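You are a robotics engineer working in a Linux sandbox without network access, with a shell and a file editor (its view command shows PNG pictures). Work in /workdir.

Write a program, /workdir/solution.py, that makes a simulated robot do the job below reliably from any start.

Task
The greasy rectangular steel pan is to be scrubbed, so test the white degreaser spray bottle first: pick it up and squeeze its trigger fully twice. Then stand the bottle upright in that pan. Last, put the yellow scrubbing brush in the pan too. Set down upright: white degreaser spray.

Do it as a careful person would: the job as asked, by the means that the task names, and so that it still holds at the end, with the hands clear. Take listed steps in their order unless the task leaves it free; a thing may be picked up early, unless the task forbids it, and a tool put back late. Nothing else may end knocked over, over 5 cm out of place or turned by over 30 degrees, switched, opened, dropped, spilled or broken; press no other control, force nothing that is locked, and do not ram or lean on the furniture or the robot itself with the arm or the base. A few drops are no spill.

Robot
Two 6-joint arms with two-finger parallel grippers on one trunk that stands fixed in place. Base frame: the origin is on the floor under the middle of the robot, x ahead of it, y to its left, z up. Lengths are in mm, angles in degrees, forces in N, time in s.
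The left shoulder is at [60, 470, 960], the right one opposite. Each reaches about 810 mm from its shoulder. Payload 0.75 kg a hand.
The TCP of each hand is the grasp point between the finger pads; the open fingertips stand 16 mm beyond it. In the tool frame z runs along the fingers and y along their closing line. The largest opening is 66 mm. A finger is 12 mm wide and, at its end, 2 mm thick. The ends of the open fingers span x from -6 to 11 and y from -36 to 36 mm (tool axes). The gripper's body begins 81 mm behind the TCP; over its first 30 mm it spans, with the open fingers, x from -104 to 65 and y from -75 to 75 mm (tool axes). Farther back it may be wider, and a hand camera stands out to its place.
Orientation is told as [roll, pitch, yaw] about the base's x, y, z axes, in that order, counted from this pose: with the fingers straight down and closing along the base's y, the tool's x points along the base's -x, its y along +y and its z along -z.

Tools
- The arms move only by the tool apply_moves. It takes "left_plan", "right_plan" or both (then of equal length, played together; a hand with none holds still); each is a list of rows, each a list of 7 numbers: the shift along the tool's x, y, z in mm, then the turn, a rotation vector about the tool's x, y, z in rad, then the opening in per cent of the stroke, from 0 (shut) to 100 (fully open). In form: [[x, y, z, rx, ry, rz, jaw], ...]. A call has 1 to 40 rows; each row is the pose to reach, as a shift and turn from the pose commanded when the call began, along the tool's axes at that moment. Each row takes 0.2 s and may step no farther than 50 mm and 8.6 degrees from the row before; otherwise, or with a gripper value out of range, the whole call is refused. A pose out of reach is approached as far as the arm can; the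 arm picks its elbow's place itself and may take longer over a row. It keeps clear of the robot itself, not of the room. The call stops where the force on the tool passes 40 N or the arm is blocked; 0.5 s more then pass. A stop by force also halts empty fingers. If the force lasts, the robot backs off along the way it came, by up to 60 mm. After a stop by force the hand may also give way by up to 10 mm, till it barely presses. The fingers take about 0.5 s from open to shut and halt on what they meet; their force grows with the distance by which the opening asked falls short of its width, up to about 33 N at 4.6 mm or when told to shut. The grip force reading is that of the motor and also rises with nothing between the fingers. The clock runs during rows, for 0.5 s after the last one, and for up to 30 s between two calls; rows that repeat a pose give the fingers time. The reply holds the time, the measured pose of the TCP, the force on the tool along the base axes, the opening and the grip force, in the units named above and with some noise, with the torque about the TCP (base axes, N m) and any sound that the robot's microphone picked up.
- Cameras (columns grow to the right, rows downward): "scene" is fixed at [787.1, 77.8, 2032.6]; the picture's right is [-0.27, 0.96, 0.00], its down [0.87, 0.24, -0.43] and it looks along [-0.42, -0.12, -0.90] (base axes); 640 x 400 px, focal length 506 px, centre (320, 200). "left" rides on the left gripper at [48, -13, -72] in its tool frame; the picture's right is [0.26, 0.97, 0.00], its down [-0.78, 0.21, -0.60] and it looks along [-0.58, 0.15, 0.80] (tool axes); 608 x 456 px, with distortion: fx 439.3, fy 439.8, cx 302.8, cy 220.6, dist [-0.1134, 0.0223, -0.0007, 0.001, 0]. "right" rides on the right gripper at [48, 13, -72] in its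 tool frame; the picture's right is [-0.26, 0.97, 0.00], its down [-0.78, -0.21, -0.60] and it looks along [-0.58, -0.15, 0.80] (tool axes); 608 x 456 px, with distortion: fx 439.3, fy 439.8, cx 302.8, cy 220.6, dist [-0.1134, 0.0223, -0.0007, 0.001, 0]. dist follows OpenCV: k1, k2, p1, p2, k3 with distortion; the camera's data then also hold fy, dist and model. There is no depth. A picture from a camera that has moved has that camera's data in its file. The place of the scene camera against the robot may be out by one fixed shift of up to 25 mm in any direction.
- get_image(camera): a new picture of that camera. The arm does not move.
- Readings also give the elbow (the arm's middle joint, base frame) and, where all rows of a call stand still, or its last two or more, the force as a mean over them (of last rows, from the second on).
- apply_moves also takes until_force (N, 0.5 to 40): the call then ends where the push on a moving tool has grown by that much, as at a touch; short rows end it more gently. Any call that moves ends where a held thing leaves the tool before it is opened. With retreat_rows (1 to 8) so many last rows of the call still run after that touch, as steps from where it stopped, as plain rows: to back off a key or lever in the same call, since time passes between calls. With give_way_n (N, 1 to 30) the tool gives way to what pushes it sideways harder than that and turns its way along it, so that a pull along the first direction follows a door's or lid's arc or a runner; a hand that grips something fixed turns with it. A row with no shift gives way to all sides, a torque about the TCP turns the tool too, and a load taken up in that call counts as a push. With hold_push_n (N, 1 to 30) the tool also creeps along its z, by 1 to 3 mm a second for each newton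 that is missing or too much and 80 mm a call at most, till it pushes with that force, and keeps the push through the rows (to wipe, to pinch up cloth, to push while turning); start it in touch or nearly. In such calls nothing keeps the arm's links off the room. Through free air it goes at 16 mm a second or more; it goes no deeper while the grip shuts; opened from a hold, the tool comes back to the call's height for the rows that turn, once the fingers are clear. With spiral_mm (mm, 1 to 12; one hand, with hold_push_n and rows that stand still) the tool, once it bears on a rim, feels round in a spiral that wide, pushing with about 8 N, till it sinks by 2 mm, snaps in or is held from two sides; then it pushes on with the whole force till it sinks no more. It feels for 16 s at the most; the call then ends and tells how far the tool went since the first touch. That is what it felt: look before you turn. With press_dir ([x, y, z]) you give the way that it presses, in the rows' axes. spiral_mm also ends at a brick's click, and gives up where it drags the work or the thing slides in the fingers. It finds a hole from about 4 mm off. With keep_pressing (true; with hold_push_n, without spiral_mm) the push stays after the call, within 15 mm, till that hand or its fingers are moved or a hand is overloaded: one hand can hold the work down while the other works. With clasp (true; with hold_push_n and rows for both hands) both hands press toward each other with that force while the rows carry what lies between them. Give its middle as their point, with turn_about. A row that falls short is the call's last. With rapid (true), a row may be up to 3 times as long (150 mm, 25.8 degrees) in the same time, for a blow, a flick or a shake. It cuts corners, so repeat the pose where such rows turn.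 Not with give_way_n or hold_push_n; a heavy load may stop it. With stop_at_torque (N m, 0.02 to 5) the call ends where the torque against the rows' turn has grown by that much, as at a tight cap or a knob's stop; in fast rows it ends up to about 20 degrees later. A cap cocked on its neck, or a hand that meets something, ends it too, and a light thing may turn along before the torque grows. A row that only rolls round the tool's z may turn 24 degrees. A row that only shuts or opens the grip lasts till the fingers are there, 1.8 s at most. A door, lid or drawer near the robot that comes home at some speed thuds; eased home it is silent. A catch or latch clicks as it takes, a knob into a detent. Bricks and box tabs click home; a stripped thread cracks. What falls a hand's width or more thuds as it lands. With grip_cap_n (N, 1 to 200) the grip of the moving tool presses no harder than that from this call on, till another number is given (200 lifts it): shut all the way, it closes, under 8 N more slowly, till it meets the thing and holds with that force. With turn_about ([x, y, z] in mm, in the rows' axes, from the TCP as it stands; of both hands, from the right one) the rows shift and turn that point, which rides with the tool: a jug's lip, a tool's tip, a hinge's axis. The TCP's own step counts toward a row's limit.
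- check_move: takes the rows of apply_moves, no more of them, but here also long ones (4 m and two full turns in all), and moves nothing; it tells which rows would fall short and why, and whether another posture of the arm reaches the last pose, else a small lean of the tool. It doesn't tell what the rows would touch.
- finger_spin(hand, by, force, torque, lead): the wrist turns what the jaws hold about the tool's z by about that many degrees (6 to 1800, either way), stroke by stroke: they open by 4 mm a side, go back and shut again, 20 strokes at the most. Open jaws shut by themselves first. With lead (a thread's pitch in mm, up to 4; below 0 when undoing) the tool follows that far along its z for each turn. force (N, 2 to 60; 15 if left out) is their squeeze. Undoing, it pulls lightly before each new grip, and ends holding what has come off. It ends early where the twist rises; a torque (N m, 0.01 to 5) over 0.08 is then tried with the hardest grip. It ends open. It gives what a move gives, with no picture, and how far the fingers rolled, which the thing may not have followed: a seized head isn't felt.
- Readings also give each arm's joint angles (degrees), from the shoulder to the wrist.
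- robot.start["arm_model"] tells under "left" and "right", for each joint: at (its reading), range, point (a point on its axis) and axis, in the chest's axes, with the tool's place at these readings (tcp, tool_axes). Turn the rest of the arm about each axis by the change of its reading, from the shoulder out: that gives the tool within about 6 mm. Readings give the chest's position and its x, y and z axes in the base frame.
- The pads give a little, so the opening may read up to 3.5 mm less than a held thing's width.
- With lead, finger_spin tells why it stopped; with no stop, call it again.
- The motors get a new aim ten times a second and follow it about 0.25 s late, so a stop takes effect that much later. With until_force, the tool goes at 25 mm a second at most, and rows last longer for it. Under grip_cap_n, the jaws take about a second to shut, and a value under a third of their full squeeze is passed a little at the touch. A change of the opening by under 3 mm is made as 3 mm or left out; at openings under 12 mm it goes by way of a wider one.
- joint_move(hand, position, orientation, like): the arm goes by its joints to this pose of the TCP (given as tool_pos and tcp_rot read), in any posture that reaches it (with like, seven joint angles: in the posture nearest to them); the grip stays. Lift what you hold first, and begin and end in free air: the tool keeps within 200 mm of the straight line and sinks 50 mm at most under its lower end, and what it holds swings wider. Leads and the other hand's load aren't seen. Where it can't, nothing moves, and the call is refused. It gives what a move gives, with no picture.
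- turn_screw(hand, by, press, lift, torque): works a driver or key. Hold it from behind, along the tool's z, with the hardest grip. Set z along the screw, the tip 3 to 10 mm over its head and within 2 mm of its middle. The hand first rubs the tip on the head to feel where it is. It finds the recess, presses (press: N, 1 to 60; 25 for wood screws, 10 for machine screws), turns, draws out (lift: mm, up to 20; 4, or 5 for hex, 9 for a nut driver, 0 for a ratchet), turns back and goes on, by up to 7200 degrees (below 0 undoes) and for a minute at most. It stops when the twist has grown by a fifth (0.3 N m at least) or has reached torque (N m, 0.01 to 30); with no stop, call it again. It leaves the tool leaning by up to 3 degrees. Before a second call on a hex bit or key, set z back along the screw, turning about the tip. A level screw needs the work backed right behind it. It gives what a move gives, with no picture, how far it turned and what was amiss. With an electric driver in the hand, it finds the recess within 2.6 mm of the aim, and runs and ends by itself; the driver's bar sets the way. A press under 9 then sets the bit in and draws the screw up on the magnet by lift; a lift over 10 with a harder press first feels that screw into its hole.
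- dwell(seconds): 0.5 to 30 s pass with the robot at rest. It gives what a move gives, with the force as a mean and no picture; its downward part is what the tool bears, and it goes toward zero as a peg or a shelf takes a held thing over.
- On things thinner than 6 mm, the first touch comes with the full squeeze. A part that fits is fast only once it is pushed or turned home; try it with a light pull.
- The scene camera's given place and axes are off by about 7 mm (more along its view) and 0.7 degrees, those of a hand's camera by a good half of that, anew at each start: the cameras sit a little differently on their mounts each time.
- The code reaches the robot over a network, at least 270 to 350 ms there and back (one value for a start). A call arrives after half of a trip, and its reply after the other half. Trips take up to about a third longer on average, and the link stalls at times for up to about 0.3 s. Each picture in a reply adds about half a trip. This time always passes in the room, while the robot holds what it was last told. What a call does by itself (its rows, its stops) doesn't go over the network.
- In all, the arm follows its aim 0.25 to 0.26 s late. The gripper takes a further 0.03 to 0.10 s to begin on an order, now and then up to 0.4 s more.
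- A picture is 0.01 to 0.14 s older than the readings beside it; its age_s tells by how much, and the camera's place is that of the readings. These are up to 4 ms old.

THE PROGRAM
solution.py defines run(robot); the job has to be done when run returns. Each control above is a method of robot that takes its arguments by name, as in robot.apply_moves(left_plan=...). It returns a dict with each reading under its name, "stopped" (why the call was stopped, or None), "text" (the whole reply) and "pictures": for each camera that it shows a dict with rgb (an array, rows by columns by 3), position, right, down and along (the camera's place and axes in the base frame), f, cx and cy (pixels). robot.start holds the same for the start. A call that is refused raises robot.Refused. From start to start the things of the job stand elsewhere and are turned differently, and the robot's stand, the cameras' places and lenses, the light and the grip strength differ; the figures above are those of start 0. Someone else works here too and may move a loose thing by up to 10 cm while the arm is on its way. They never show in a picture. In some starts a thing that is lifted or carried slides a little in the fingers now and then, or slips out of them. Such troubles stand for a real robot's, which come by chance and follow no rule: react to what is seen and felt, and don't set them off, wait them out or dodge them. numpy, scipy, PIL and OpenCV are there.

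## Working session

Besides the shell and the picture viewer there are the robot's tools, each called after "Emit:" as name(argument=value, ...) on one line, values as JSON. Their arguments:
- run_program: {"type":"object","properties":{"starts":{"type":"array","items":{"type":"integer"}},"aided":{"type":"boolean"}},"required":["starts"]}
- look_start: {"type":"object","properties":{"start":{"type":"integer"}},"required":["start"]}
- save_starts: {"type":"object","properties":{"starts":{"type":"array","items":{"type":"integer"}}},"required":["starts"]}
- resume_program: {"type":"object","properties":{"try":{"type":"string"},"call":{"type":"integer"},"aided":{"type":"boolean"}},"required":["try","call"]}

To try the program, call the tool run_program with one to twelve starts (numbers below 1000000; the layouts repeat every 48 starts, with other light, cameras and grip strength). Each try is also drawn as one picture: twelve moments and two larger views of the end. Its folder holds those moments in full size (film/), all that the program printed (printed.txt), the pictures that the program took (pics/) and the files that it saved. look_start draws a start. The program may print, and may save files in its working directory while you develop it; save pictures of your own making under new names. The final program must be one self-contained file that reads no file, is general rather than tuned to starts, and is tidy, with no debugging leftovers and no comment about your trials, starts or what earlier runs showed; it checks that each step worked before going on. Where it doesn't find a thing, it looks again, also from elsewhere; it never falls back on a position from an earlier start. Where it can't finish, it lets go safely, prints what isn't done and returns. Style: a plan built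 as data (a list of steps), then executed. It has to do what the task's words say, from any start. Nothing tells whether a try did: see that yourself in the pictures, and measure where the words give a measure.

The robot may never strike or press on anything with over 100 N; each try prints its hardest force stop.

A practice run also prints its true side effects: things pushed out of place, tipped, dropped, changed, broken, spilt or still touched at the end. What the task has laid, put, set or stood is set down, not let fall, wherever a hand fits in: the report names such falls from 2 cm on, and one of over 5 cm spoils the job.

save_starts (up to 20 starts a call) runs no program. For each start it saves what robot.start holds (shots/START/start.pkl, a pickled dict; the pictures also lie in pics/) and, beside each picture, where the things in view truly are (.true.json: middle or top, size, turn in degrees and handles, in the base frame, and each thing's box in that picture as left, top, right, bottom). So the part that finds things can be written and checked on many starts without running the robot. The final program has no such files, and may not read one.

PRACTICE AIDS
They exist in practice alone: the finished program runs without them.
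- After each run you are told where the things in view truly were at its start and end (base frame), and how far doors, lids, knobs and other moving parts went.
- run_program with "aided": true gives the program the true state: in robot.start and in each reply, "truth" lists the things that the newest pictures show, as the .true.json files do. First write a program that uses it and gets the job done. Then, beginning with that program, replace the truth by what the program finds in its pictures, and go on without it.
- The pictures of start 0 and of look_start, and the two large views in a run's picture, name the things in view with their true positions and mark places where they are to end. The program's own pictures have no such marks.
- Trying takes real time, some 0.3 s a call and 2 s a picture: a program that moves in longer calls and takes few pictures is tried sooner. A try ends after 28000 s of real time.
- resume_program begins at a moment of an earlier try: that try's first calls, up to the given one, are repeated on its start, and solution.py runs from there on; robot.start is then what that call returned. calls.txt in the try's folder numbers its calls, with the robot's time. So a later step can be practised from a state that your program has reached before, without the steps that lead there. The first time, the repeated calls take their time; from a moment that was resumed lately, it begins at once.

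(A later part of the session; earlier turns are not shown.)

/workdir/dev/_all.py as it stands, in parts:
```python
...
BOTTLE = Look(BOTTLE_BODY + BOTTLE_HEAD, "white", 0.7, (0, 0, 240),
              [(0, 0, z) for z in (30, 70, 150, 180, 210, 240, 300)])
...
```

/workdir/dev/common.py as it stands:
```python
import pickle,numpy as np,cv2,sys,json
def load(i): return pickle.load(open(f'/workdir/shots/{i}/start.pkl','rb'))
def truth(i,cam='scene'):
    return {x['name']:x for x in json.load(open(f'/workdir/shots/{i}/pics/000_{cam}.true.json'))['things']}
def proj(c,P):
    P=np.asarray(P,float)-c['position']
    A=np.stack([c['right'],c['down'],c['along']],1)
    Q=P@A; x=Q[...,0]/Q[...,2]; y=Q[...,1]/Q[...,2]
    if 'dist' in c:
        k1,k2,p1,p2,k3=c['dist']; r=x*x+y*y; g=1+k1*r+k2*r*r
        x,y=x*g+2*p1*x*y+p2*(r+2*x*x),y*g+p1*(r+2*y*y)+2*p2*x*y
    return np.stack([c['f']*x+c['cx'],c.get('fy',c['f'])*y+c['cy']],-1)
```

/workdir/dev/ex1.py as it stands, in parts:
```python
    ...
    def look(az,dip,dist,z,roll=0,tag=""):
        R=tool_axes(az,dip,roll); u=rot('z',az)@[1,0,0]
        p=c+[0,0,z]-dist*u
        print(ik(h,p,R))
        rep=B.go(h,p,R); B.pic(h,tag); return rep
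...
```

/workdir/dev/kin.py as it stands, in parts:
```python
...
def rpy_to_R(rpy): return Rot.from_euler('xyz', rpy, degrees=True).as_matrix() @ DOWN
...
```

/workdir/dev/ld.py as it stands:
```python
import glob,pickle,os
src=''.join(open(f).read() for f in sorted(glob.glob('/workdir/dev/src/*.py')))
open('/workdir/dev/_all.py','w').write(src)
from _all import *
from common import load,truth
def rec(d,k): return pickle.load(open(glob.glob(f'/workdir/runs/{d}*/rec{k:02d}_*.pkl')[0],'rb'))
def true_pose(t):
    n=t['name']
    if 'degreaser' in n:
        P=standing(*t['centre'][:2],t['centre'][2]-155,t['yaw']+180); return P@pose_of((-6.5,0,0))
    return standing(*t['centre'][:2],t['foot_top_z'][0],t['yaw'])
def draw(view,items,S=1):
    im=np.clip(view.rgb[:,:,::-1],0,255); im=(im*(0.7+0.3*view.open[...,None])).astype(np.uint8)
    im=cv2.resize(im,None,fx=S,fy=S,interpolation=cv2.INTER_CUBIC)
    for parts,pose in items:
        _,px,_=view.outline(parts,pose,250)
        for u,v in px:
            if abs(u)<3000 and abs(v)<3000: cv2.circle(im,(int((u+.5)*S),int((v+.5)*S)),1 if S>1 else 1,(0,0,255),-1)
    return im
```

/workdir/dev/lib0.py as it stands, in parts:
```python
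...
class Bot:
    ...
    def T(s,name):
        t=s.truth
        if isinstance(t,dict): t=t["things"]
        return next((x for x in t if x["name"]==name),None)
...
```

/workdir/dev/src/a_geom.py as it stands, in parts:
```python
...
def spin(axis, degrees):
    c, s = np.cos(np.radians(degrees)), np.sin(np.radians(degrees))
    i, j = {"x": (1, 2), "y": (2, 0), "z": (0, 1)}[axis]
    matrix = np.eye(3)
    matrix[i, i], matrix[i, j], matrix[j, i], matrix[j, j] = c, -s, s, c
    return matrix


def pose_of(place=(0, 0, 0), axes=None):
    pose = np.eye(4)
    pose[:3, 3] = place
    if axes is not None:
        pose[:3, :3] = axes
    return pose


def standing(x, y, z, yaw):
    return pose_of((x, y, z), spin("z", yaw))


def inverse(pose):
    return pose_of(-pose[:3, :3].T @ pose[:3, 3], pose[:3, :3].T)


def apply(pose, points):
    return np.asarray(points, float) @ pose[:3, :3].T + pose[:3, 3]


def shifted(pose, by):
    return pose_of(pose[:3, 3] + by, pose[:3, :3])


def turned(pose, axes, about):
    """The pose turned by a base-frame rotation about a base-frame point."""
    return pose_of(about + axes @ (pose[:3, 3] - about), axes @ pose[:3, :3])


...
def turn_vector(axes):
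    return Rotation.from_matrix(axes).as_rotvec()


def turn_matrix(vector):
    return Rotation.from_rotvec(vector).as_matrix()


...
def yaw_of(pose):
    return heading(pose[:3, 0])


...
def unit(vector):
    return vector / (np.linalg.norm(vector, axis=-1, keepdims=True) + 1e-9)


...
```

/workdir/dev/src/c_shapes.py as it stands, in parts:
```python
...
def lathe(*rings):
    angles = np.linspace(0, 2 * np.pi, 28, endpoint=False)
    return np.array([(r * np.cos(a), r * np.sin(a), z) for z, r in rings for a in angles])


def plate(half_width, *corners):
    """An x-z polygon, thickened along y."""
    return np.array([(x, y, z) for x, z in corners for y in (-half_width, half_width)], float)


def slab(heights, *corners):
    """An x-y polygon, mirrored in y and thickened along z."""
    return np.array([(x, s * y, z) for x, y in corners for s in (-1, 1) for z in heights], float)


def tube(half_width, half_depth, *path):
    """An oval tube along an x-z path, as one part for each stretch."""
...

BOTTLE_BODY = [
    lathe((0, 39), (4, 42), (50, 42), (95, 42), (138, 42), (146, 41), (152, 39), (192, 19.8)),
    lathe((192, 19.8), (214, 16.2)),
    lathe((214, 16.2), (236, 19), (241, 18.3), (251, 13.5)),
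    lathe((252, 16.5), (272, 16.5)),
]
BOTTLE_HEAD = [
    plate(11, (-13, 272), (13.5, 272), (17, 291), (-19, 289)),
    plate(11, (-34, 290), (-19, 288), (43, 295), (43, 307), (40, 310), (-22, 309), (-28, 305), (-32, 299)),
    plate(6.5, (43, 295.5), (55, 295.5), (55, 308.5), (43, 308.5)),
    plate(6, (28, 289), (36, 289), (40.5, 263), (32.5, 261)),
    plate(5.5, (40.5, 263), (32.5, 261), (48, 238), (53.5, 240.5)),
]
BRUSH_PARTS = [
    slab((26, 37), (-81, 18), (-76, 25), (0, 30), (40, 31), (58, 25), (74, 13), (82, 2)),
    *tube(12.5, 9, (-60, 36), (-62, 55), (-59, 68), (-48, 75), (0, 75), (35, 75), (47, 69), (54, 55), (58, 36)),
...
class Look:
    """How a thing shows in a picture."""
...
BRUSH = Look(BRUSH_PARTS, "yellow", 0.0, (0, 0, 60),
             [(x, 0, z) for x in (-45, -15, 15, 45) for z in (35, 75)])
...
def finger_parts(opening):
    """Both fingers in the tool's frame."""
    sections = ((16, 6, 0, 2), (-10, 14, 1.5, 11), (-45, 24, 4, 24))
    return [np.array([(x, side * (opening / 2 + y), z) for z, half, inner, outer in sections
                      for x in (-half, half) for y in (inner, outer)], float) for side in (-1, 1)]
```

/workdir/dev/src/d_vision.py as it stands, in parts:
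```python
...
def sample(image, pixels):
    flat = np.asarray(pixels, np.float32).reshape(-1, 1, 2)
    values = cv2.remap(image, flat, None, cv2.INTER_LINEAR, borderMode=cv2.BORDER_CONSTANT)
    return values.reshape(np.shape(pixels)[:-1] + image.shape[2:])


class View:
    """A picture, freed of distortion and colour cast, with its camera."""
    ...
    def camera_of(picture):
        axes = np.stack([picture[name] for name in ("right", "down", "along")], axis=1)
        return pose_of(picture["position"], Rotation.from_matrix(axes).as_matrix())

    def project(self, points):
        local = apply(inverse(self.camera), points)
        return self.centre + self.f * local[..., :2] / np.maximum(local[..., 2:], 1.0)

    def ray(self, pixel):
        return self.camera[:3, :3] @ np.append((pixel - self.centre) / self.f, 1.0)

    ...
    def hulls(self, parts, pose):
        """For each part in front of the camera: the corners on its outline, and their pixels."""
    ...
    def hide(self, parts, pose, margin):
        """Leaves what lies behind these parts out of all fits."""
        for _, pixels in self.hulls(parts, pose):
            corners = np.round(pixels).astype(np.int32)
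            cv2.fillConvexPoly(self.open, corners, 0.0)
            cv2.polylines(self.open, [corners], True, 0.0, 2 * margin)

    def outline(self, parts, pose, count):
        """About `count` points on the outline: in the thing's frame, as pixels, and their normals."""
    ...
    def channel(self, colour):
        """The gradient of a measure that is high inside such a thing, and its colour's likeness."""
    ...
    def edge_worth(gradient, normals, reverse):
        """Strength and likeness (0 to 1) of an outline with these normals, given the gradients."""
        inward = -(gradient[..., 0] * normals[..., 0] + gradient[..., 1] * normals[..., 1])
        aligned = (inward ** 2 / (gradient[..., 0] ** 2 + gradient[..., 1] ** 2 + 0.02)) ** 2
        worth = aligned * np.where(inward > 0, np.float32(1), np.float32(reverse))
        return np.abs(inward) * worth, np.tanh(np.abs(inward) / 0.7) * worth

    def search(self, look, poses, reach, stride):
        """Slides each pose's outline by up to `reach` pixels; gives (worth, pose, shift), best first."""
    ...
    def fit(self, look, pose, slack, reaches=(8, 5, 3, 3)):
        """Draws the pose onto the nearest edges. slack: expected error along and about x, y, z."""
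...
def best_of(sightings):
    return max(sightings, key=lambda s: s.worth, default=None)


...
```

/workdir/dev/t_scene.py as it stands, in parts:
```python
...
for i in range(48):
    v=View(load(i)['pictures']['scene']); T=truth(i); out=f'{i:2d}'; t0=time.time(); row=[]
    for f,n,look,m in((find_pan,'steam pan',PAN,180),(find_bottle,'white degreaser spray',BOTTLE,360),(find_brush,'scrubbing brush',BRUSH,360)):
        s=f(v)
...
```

```bash
cd /workdir/dev; cat >> src/d_vision.py <<'E'
def find_near(view, look, expected, yaws, slack, tilts=(0,)):
    """Looks in a hand camera's picture for a thing within about `slack` mm of where it is expected."""
    middle = apply(expected, look.middle)
    sight = middle - view.camera[:3, 3]
    span = np.linalg.norm(sight)
    depths = np.linspace(-slack, slack, 2 * int(round(slack / span / 0.07)) + 1) if slack > 0.035 * span else [0]
    poses = [shifted(turned(expected @ standing(0, 0, 0, yaw), turn_matrix(np.radians(tilt) * unit(sight)), middle),
                     depth * unit(sight)) for yaw in yaws for depth in depths for tilt in tilts]
    sightings = []
    for _, pose, shift in view.search(look, poses, min(view.f * (slack / span + 0.09), 200), 4)[:8]:
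        middle = apply(pose, look.middle)
        depth = apply(inverse(view.camera), middle)[2]
        place = view.camera[:3, 3] + depth * view.ray(view.project(middle) + shift)
        sightings.append(view.fit(look, shifted(pose, place - middle), np.array([15, 15, 15, 4, 4, 15.0]),
                                  (12, 8, 5, 3, 3)))
    return best_of(sightings)


E
cat > t_hand.py <<'E'
from ld import *
from kin import rpy_to_R
import time
np.set_printoptions(suppress=True,precision=1,linewidth=200)
ims=[]
tp=standing(526,-242.5,855,-90)
def hv(r):
    h=r['cam']; tool=pose_of(r['read'][h+'_tool_pos'],rpy_to_R(r['read'][h+'_tcp_rot']))
    v=View(r['pic']); v.hide(finger_parts(r['read'][h+'_opening']),tool,12); return v,tool
if __name__=='__main__':
  for d,k in [('005',k) for k in range(1,11)]+[('007',1),('007',2)]:
    r=rec(d,k); v,tool=hv(r); t0=time.time()
    s=find_near(v,BOTTLE,tp,range(0,360,15),30,(-5,0,5))
    E=s.pose@inverse(tp)
    print(d,k,f's{s.score:.2f} seen{s.seen:.2f}','tcp err',apply(inverse(E),tool[:3,3])-tool[:3,3],'rot err',-np.degrees(turn_vector(E[:3,:3])),r['read']['right_joint angles'],f'{time.time()-t0:.1f}')
    ims.append(draw(v,[(BOTTLE.parts,s.pose),(finger_parts(66),tool)])[::-1,::-1])
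  cv2.imwrite('h.png',np.vstack([np.hstack([ims[i] for i in r]) for r in ((2,3,5),(6,9,10))]))
E
python3 t_hand.py
```

```text
005 1 s0.66 seen0.59 tcp err [-4.9 -7.9  1.4] rot err [1.7 1.1 4.2] [38.9, -21.9, 0.0, 118.0, -32.9, 37.6, 42.0] 0.5
005 2 s0.74 seen0.63 tcp err [-13.  -25.3 -13.5] rot err [ 0.2 -0.6 12.1] [57.2, -5.2, 0.0, 100.1, -51.4, 69.0, 78.6] 0.5
005 3 s0.62 seen0.50 tcp err [-10.9 -16.6  -7. ] rot err [ 0.8  0.4 15. ] [48.5, 0.0, 0.0, 89.1, -48.0, 66.0, 68.8] 0.7
005 4 s0.79 seen0.84 tcp err [-13.8 -25.9 -11.3] rot err [-0.   1.7  7.4] [68.4, -5.1, 0.0, 113.3, -56.3, 70.4, 97.7] 0.3
005 5 s0.72 seen0.71 tcp err [-9.3  0.5  2.9] rot err [ 2.8 -2.9 -5. ] [-2.1, -31.4, 0.0, 135.1, 51.6, 44.3, -69.9] 0.4
005 6 s0.61 seen0.47 tcp err [-10.2  -1.9   3.9] rot err [ 3.7 -2.9 -5.1] [12.8, -14.9, 0.0, 106.6, 32.2, 43.1, -41.7] 0.5
005 7 s0.38 seen0.35 tcp err [ 31.6 -32.1  14.1] rot err [ 1.9  4.  14.3] [-0.7, 4.3, 0.0, 85.8, 51.2, 74.5, -78.2] 0.5
005 8 s0.49 seen0.34 tcp err [ 30.2 -49.9  17.9] rot err [-0.1  1.6  8. ] [-14.3, 4.3, 0.0, 105.1, 72.6, 78.5, -106.9] 0.5
005 9 s0.59 seen0.41 tcp err [ -2.  -11.9 -12.4] rot err [ 1.5 -1.5 -4.8] [18.8, -18.4, 0.0, 147.8, 162.3, 40.3, -166.2] 0.5
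005 10 s0.48 seen0.51 tcp err [  1.6 -15.2  -8.9] rot err [ 1.  -1.5 -3.1] [22.1, -7.3, 0.0, 135.9, 167.5, 39.2, -170.0] 0.6
007 1 s0.65 seen0.51 tcp err [ -5.8 -17.5  -9.6] rot err [-1.1  0.4 -0.9] [56.4, 0.6, 0.0, 114.9, 91.9, -63.7, -67.9] 0.5
007 2 s0.36 seen0.37 tcp err [ -2.  -14.  -11.2] rot err [-2.9  0.3 21.8] [43.1, 10.5, 0.0, 106.4, 84.1, -51.9, -65.0] 0.8
```

View /workdir/dev/h.png

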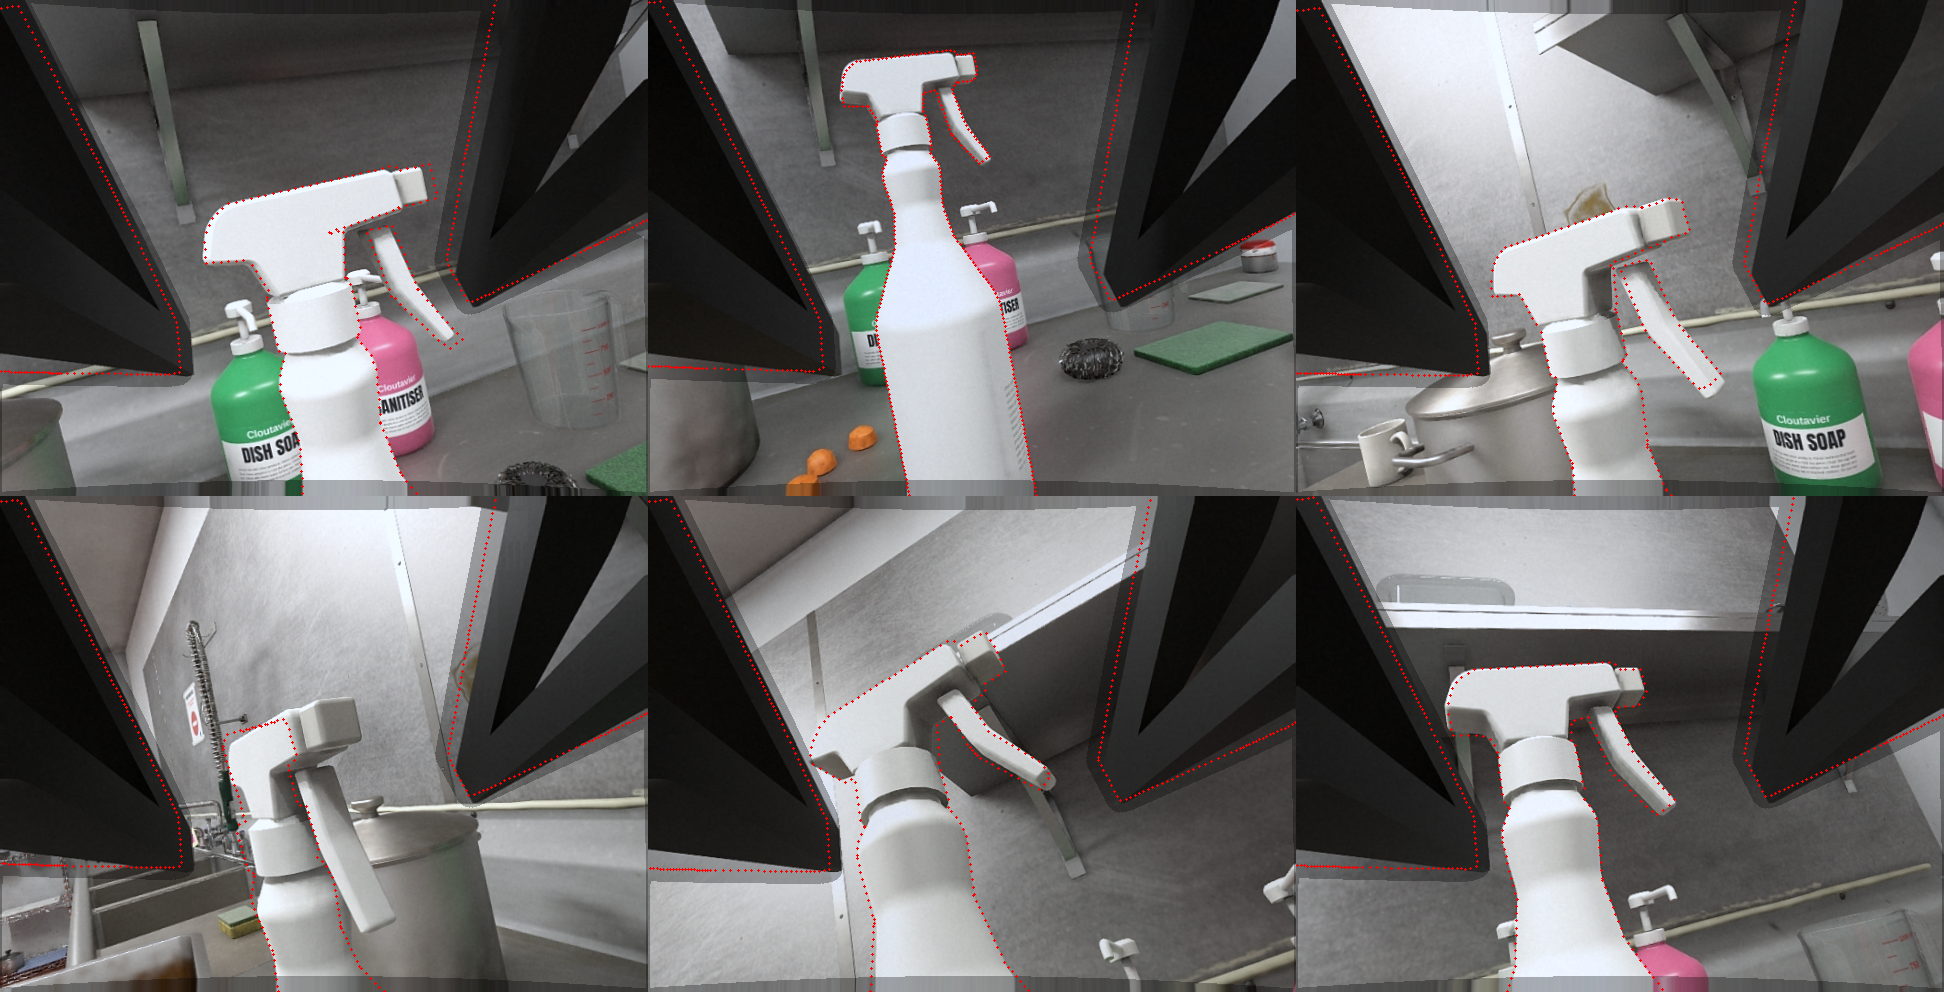

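```bash
cd /workdir/dev; cat > shapefit.py <<'E'
from ld import *
from kin import rpy_to_R
from t_hand import hv
import sys
np.set_printoptions(suppress=True,precision=1,linewidth=200)
def outline_idx(view,parts,pose,count):
    pts,px,nm=view.outline(parts,pose,count)
    allp=np.concatenate(parts); A=[];B=[]
    off=np.cumsum([0]+[len(p) for p in parts])
    for k,part in enumerate(parts):
        for c,_ in view.hulls([part],pose):
            idx=[off[k]+np.argmin(np.linalg.norm(part-x,axis=1)) for x in c]
            A+=idx; B+=idx[1:]+idx[:1]
    A=np.array(A);B=np.array(B); a=allp[A]; d=allp[B]-a
    t=np.clip(((pts[:,None]-a)*d).sum(2)/((d*d).sum(1)+1e-9),0,1)
    e=np.linalg.norm(a+t[...,None]*d-pts[:,None],axis=2); j=e.argmin(1)
    return A[j],B[j],t[np.arange(len(j)),j][:,None],px,nm
def shapefit(make,x0,sig,views,poses,slack,colour,rev,middle,reaches):
    x=np.array(x0,float); x0=x.copy(); n=len(x); moved=np.zeros((len(views),6))
    sl=np.concatenate([slack[:3],np.radians(slack[3:])])
    for reach in reaches:
        parts=make(x); V=np.concatenate(parts); dV=[(np.concatenate(make(x+1e-2*e))-V)/1e-2 for e in np.eye(n)]
        N=n+6*len(views); H=np.zeros((N,N)); g=np.zeros(N); tot=[]
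        H[:n,:n]+=np.diag(1/np.broadcast_to(sig,n)**2.); g[:n]-=(x-x0)/np.broadcast_to(sig,n)**2
        for i,(v,P) in enumerate(zip(views,poses)):
            a,b,t,px,nm=outline_idx(v,parts,P,400); ok=sample(v.open,px)>.99
            a,b,t,px,nm=a[ok],b[ok],t[ok],px[ok],nm[ok]
            pts=apply(P,V[a]*(1-t)+V[b]*t)
            off=np.linspace(-reach,reach,4*reach+1)
            st,w=v.edge_worth(sample(v.channel(colour)[0],px[:,None]+off[:,None]*nm[:,None]),nm[:,None],rev)
            pk=np.zeros(st.shape,bool); pk[:,1:-1]=(st[:,1:-1]>=st[:,:-2])&(st[:,1:-1]>st[:,2:])
            best=(pk*w*st**.3*np.exp(-(off/reach)**2)).argmax(1); r=np.arange(len(best)); gap=off[best]; W=0.1*(w*pk)[r,best]/(1+(gap/(.5*reach))**2)
            m=apply(P,middle)
            nud=[(d[a]*(1-t)+d[b]*t)@P[:3,:3].T for d in dV]+[np.broadcast_to(e,pts.shape) for e in np.eye(3)]+[np.cross(e,pts-m) for e in np.eye(3)]
            J=np.stack([((v.project(pts+1e-3*u)-px)*nm).sum(1)/1e-3 for u in nud],1)
            ix=np.r_[0:n,n+6*i:n+6*i+6]; H[np.ix_(ix,ix)]+=J.T@(W[:,None]*J); g[ix]+=J.T@(W*gap)
            H[ix[n:],ix[n:]]+=1/sl**2; g[ix[n:]]-=moved[i]/sl**2; tot.append(np.median(abs(gap)))
        s=np.linalg.solve(H,g); x+=s[:n]
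        for i in range(len(views)):
            d=s[n+6*i:n+6*i+6]; moved[i]+=d; poses[i]=shifted(turned(poses[i],turn_matrix(d[3:]),apply(poses[i],middle)),d[:3])
        print(reach,np.round(np.mean(tot),2),end='; ')
    print(); return x,poses,moved
def pairs(a): return [tuple(p) for p in np.reshape(a,(-1,2))]
if __name__=='__main__':
    x0=[138,146,41,152,39,192,19.8, 214,16.2, 236,19,241,18.3,251,13.5, 252,272,16.5,  #0..17
        10,-13,272,13.5,272,17,291,-19,289, #18..26
        10,-34,290,-19,288,43,295,43,307,40,310,-22,309,-28,305,-32,299, #27..43
        6.5,43,55,295.5,308.5, #44..48
        6.5,28,289,36,289,40.5,263,32.5,261,6,48,238,53.5,240.5]
    def make(x):
        return [lathe((0,39),(4,42),(50,42),(95,42),(x[0],42),*pairs(x[1:7])),lathe(*pairs(x[5:9])),lathe(*pairs(x[7:15])),lathe((x[15],x[17]),(x[16],x[17])),
          plate(x[18],*pairs(x[19:27])),plate(x[27],*pairs(x[28:44])),plate(x[44],(x[45],x[47]),(x[46],x[47]),(x[46],x[48]),(x[45],x[48])),
          plate(x[49],*pairs(x[50:58])),np.concatenate([plate(x[49],*pairs(x[54:58])),plate(x[58],*pairs(x[59:63]))])]
    tp=standing(526,-242.5,855,-90); views=[];poses=[]
    for d,k in [('005',k) for k in range(1,11)]+[('007',1),('006',6),('006',7),('006',9)]:
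        v,tool=hv(rec(d,k)); s=find_near(v,BOTTLE,tp,[0],30,(-5,0,5)); 
        P=s.pose; m=apply(P,BOTTLE.middle); P=turned(P,spin('z',-90-yaw_of(P)),m); views.append(v); poses.append(P)
    for i in [3,22,25,46,39,26,42,13]:
        s0=load(i); r={'cam':'right','read':s0,'pic':s0['pictures']['right']}; v,tool=hv(r)
        s=find_near(v,BOTTLE,true_pose(truth(i)['white degreaser spray']),[0],20); print(i,round(s.score,2),end=' '); views.append(v); poses.append(s.pose)
    sig=np.full(len(x0),1.5); sig[37]=0.05
    x,poses,mv=shapefit(make,x0,sig,views,poses,np.array([20,20,20,4,4,1.5]),'white',.7,BOTTLE.middle,[12,12,8,8,6,5,5,4,4,3,3,3])
    print(x[:18]);print(x[18:27]);print(x[27:44]);print(x[44:49]);print(x[49:])
    for P in poses[:11]:
        E=P@inverse(tp); print(-np.degrees(turn_vector(E[:3,:3])),end='')
    ims=[draw(v,[(make(x),P)])[::-1,::-1][90:450,150:520] for v,P in zip(views,poses)]
    cv2.imwrite('h.png',np.hstack([ims[i] for i in (2,5,6,9,10)]))
E
python3 shapefit.py
```

```text
3 0.9 22 0.92 25 0.96 46 0.95 39 0.95 26 0.84 42 0.91 13 0.87 12 0.89; 12 0.52; 8 0.5; 8 0.52; 6 0.48; 5 0.48; 5 0.45; 4 0.45; 4 0.45; 3 0.43; 3 0.44; 3 0.39; 
[138.1 145.9  41.5 151.9  38.8 191.   20.  215.   16.1 236.6  19.1 240.6  18.5 250.9  13.3 252.5 272.   16.4]
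[ 10.2 -14.  273.9  12.1 274.6  15.6 291.3 -20.1 288.5]
[ 10.4 -34.8 291.  -18.9 287.7  41.6 294.7  40.7 306.5  38.9 310.  -22.5 308.4 -28.8 305.7 -32.5 299.3]
[  7.2  42.8  54.7 295.7 308.8]
[  5.3  26.4 289.3  36.1 288.4  42.2 264.5  34.2 262.5   5.2  50.7 237.1  55.2 239.6]
[1.8 0.6 1.1][1.1 2.7 0.1][1.4 1.4 0.7][0.2 2.2 0.6][ 2.7 -2.6 -1.5][ 3.1 -2.1 -0.5][ 3.7 -2.6 -0.8][ 2.5 -2.7 -2.3][ 0.8 -0.  -2.3][ 0.5  0.7 -2.5][-0.7  1.2 -2.3]
```

View /workdir/dev/h.png

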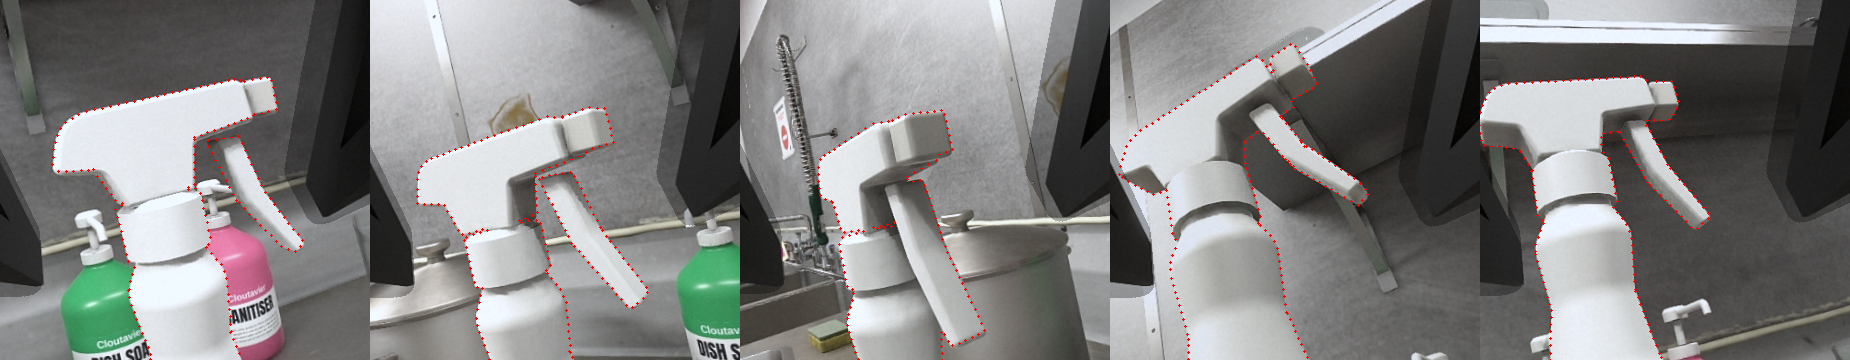

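```bash
cd /workdir/dev; python3 - <<'E'
import re
s=open('src/c_shapes.py').read()
a=s.index('BOTTLE_BODY = ['); b=s.index('BRUSH_PARTS')
s=s[:a]+'''BOTTLE_BODY = [
    lathe((0, 39), (4, 42), (50, 42), (95, 42), (138, 42), (146, 41.5), (152, 38.8), (191, 20)),
    lathe((191, 20), (215, 16.1)),
    lathe((215, 16.1), (236.6, 19.1), (240.6, 18.5), (252.5, 12.6)),
    lathe((252.5, 16.4), (272, 16.4)),
]
BOTTLE_HEAD = [
    plate(10.2, (-13.3, 272), (11.8, 272), (15.8, 292), (-20.1, 288.5)),
    plate(10.4, (-34.8, 291), (-19, 287.7), (41.6, 294.7), (41, 307), (39, 310), (-22.5, 308.4),
          (-28.8, 305.7), (-32.5, 299.3)),
    plate(7.2, (41, 295.7), (54.7, 295.7), (54.7, 308.8), (41, 308.8)),
    plate(5.3, (27, 289), (36.1, 288.4), (42.2, 264.5), (34.2, 262.5)),
    plate(5.3, (42.2, 264.5), (34.2, 262.5), (50.7, 237.1), (55.2, 239.6)),
]
'''+s[b:]
open('src/c_shapes.py','w').write(s)
E
cat > fingerfit.py <<'E'
from shapefit import *
views=[];poses=[]
for i in range(0,48):
    s0=load(i)
    for h in('left','right'):
        tool=pose_of(s0[h+'_tool_pos'],rpy_to_R(s0[h+'_tcp_rot']))
        p=s0['pictures'][h]; v=View(p,inverse(tool)@View.camera_of(p)); v.open[330:]=0
        if i<1: print(v.camera.round(3))
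        L=Look(finger_parts(66),'black',0,(0,0,16),[(0,36,10)])
        f=v.search(L,[np.eye(4)],24,2)[0]; P=shifted(np.eye(4),v.camera[:3,:3]@np.append(f[2]/v.f*100,0))
        s=v.fit(L,P,np.array([3,3,3,.3,.3,.3]),(12,8,8,5))
        if s.score>0.2: views.append(v); poses.append(s.pose)
print(len(views))
x0=[16,-6,6,0,2, -20,-17,17,2,15]
def make(x):
    return [np.array([(xx,sd*(33+y),z) for z,a,b,i,o in (x[:5],x[5:10]) for xx in (a,b) for y in (i,o)]) for sd in(-1,1)]
x,poses,mv=shapefit(make,x0,np.array([1,2,2,1,.5,.01,4,4,3,5]),views,poses,np.array([3,3,3,.3,.3,.3]),'black',0,(0,0,16),[12,12,8,8,6,5,4,3,3,3])
print(np.round(x,2)); T=np.array([p[:3,3] for p in poses]); print(T.mean(0),T.std(0)); r=np.degrees([turn_vector(p[:3,:3]) for p in poses]); print(r.mean(0),r.std(0))
ims=[draw(v,[(make(x),P)])[60:350] for v,P in zip(views,poses)]
cv2.imwrite('h.png',np.hstack([ims[i] for i in (0,3,9)]))
E
python3 fingerfit.py; cp h.png h1.png
cat > brushfit.py <<'E'
from shapefit import *
views=[];poses=[]
for k in (2,3,4,5):
    v,tool=hv(rec('006',k)); s=find_near(v,BRUSH,standing(350,-152,855,133),[0],25); print(round(s.score,2),end=' '); views.append(v); poses.append(s.pose)
for i in range(48):
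    s0=load(i); t=truth(i,'right').get('scrubbing brush')
    if t and 'box' in t and t['box'][1]>0:
        v,tool=hv({'cam':'right','read':s0,'pic':s0['pictures']['right']}); s=find_near(v,BRUSH,true_pose(t),[0],20)
        if s.seen>.6: print(i,round(s.score,2),end=' '); views.append(v); poses.append(s.pose)
x0=[26,37, -81,18,-76,25,0,30,40,31.5,58,25,74,13,82,2, 12.5,9, -60,36,-62,55,-59,68,-48,75,0,75,35,75,47,69,54,55,58,36]
def make(x): return [slab(x[:2],*pairs(x[2:16])),*tube(x[16],x[17],*pairs(x[18:]))]
sig=np.full(len(x0),2.); sig[[2,14,27]]=.1
x,poses,mv=shapefit(make,x0,sig,views,poses,np.array([20,20,20,3,3,3]),'yellow',0,BRUSH.middle,[12,12,8,8,6,5,4,3,3,3])
print(x[:16]);print(x[16:])
ims=[draw(v,[(make(x),P)])[::-1,::-1][140:430] for v,P in zip(views,poses)]
cv2.imwrite('h.png',np.vstack([cv2.imread('h1.png'),np.hstack([ims[i] for i in (0,2,3)])]))
E
python3 brushfit.py
```

```text
[[  0.3  -0.8  -0.6  47.8]
 [  1.    0.2   0.2 -13. ]
 [  0.   -0.6   0.8 -72.6]
 [  0.    0.    0.    1. ]]
[[ -0.3  -0.8  -0.6  47.9]
 [  1.   -0.2  -0.2  13.2]
 [  0.   -0.6   0.8 -73.3]
 [  0.    0.    0.    1. ]]
96
0.85 0.66 0.58 0.67 1 0.76 5 0.73 11 0.75 15 0.68 19 0.78 21 0.8 22 0.68 26 0.76 28 0.79 29 0.84 32 0.7 35 0.79 36 0.8 38 0.81 39 0.79 43 0.84 12 0.52; 12 0.55; 8 0.52; 8 0.4; 6 0.38; 5 0.38; 4 0.34; 3 0.3; 3 0.3; 3 0.32; 
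[ 25.4  33.4 -81.   15.8 -74.   23.8  -0.   29.   41.6  31.4  56.7  26.5  74.5  12.2  82.    4. ]
[ 13.3   5.5 -62.5  35.4 -68.9  58.2 -63.2  69.4 -50.4  75.3   0.1  75.   36.5  74.9  49.5  68.3  56.2  56.7  58.9  36.1]Traceback (most recent call last):
  File "/workdir/dev/fingerfit.py", line 17, in <module>
    x,poses,mv=shapefit(make,x0,np.array([1,2,2,1,.5,.01,4,4,3,5]),views,poses,np.array([3,3,3,.3,.3,.3]),'black',0,(0,0,16),[12,12,8,8,6,5,4,3,3,3])
               ~~~~~~~~^^^^^^^^^^^^^^^^^^^^^^^^^^^^^^^^^^^^^^^^^^^^^^^^^^^^^^^^^^^^^^^^^^^^^^^^^^^^^^^^^^^^^^^^^^^^^^^^^^^^^^^^^^^^^^^^^^^^^^^^^^^^^^
  File "/workdir/dev/shapefit.py", line 30, in shapefit
    st,w=v.edge_worth(sample(v.channel(colour)[0],px[:,None]+off[:,None]*nm[:,None]),nm[:,None],rev)
                      ~~~~~~^^^^^^^^^^^^^^^^^^^^^^^^^^^^^^^^^^^^^^^^^^^^^^^^^^^^^^^^
  File "/workdir/dev/_all.py", line 214, in sample
    values = cv2.remap(image, flat, None, cv2.INTER_LINEAR, borderMode=cv2.BORDER_CONSTANT)
cv2.error: OpenCV(4.12.0) /io/opencv/modules/imgproc/src/imgwarp.cpp:1713: error: (-215:Assertion failed) dst.cols < SHRT_MAX && dst.rows < SHRT_MAX && src.cols < SHRT_MAX && src.rows < SHRT_MAX in function 'remap'

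Traceback (most recent call last):
  File "/workdir/dev/brushfit.py", line 16, in <module>
    cv2.imwrite('h.png',np.vstack([cv2.imread('h1.png'),np.hstack([ims[i] for i in (0,2,3)])]))
                        ~~~~~~~~~^^^^^^^^^^^^^^^^^^^^^^^^^^^^^^^^^^^^^^^^^^^^^^^^^^^^^^^^^^^^^
ValueError: all the input array dimensions except for the concatenation axis must match exactly, but along dimension 1, the array at index 0 has size 1850 and the array at index 1 has size 1944
```

View /workdir/dev/h.png

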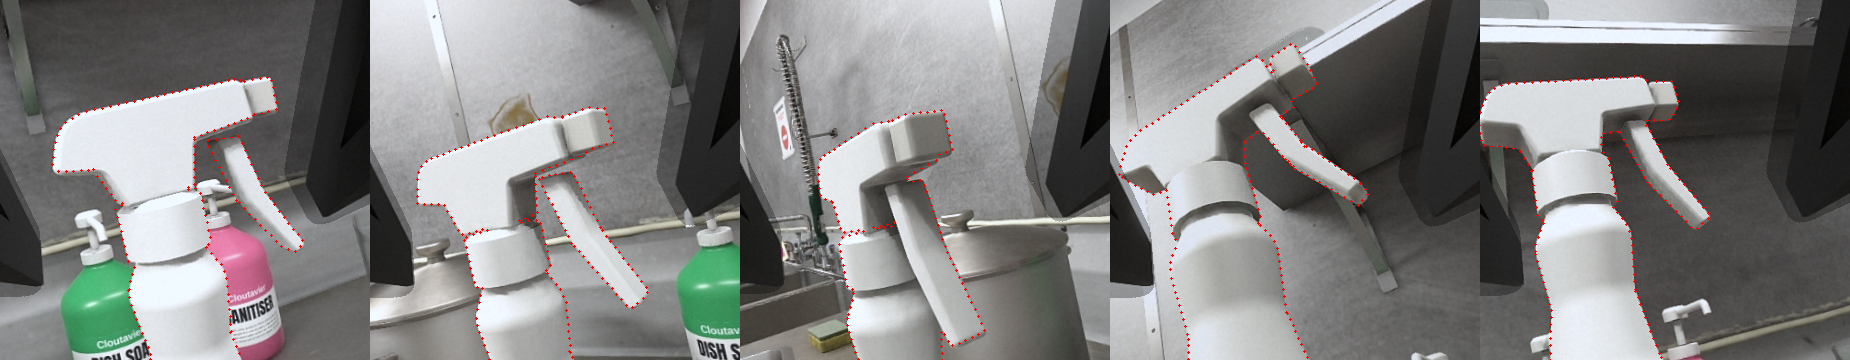

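```bash
cd /workdir/dev; python3 - <<'E'
s=open('src/d_vision.py').read()
s=s.replace('''    flat = np.asarray(pixels, np.float32).reshape(-1, 1, 2)
    values = cv2.remap(image, flat,''','''    grid = np.asarray(pixels, np.float32).reshape(len(pixels), -1, 2)
    values = cv2.remap(image, grid,''')
open('src/d_vision.py','w').write(s)
E
rm h.png; python3 fingerfit.py | tail -5; cp h.png h1.png; python3 brushfit.py >/dev/null
```

```text
96
12 3.33; 12 1.24; 8 0.78; 8 0.62; 6 0.48; 5 0.41; 4 0.35; 3 0.3; 3 0.29; 3 0.27; 
[ 17.8  -2.7   7.2  -0.6   1.  -20.  -15.4  15.4   2.8  15.8]
[ 0.6  0.4 -0.9] [2.8 2.5 3.4]
[-0.  -0.   0.1] [0.2 0.2 0.4]
```

View /workdir/dev/h.png

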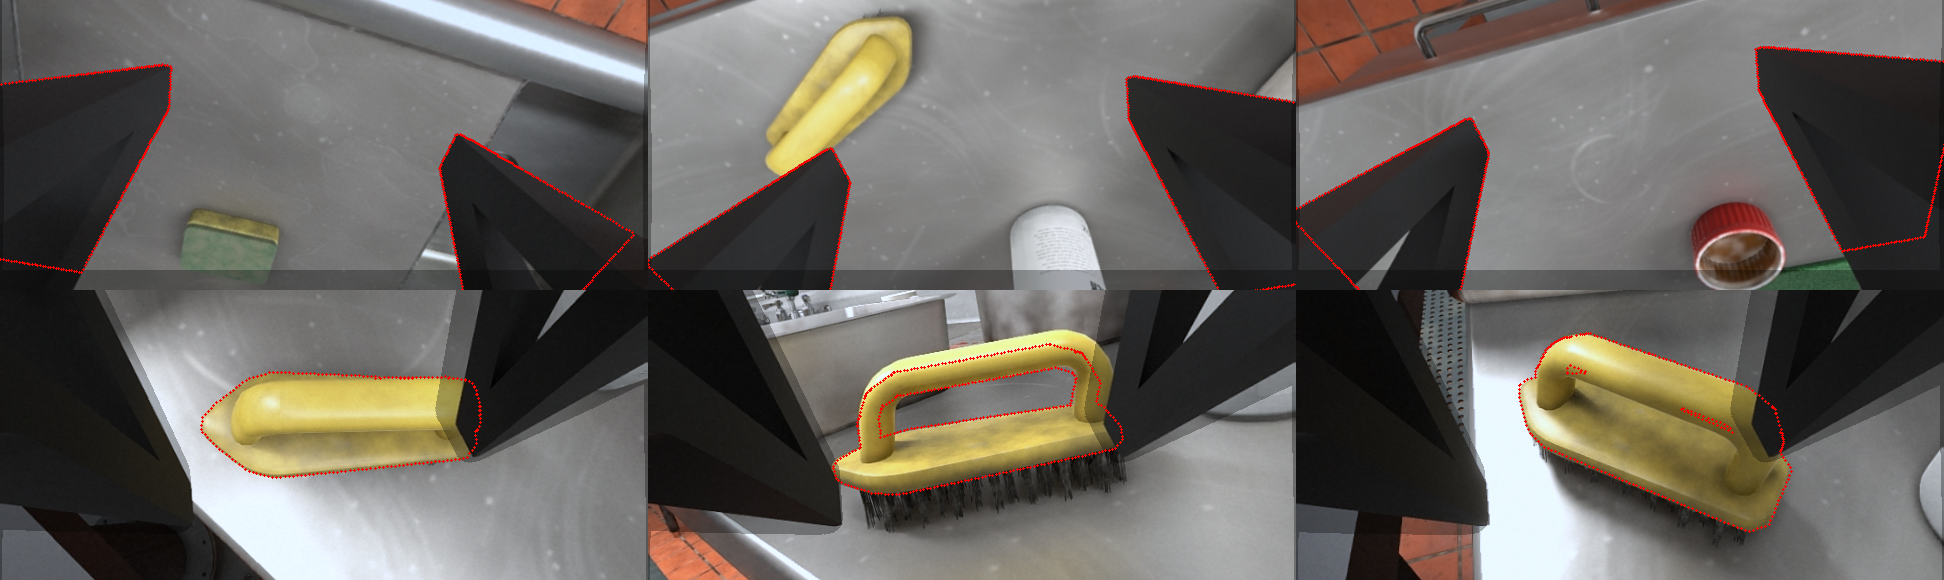

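```bash
cd /workdir/dev; sed -i 's/x0=\[16,-6,6,0,2, -20,-17,17,2,15\]/x0=[17,-2.3,7.7,0,1.6, -20,-15,16,3,16]/; s/np.array(\[1,2,2,1,.5,.01,4,4,3,5\])/np.array([1,2,2,.01,.5,.01,4,4,3,5])/; s/L=Look(finger_parts(66)/L=Look([np.array([(xx,sd*(33+y),z) for z,a,b,i,o in ((17,-2.3,7.7,0,1.6),(-20,-15,16,3,16)) for xx in (a,b) for y in (i,o)]) for sd in(-1,1)]/' fingerfit.py; python3 fingerfit.py | tail -4
python3 - <<'E'
s=open('brushfit.py').read()
s=s.replace("x0=[26,37,","x0=[24,33,").replace("12.5,9, -60,36,-62,55,-59,68,-48,75,0,75,35,75,47,69,54,55,58,36]","13,8.5, -62,32,-66,55,-62,69,-50,75.5,0,75.5,35,75.5,48,69,55,55,59,32]")
s=s.replace("sig[[2,14,27]]=.1","sig[[2,14,27,17]]=.1; sig[[19,35]]=.01")
s=s.replace("[12,12,8,8,6,5,4,3,3,3]","[24,24,20,16,12,12,8,8,6,5,4,3,3,3]")
s=s.replace("np.vstack([cv2.imread('h1.png'),np.hstack([ims[i] for i in (0,2,3)])])","np.hstack([ims[i] for i in (1,2,3)])")
open('brushfit.py','w').write(s)
E
python3 brushfit.py | tail -2
```

```text
12 0.66; 12 0.33; 8 0.25; 8 0.23; 6 0.16; 5 0.15; 4 0.13; 3 0.12; 3 0.11; 3 0.11; 
[ 17.4  -2.2   7.7   0.    1.6 -20.  -14.6  15.8   3.2  16.4]
[-0.2  0.3 -1. ] [3.  2.4 3.5]
[-0.   0.1  0. ] [0.2 0.2 0.3]
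[ 25.8  32.4 -81.   16.2 -74.   24.1  -0.   29.2  41.6  31.6  56.9  26.8  74.5  12.5  82.    4.4]
[ 13.9   8.5 -61.5  32.  -66.5  58.1 -62.1  68.5 -51.2  75.6   0.2  75.5  36.4  74.8  47.9  67.6  53.1  56.5  59.2  32. ]
```

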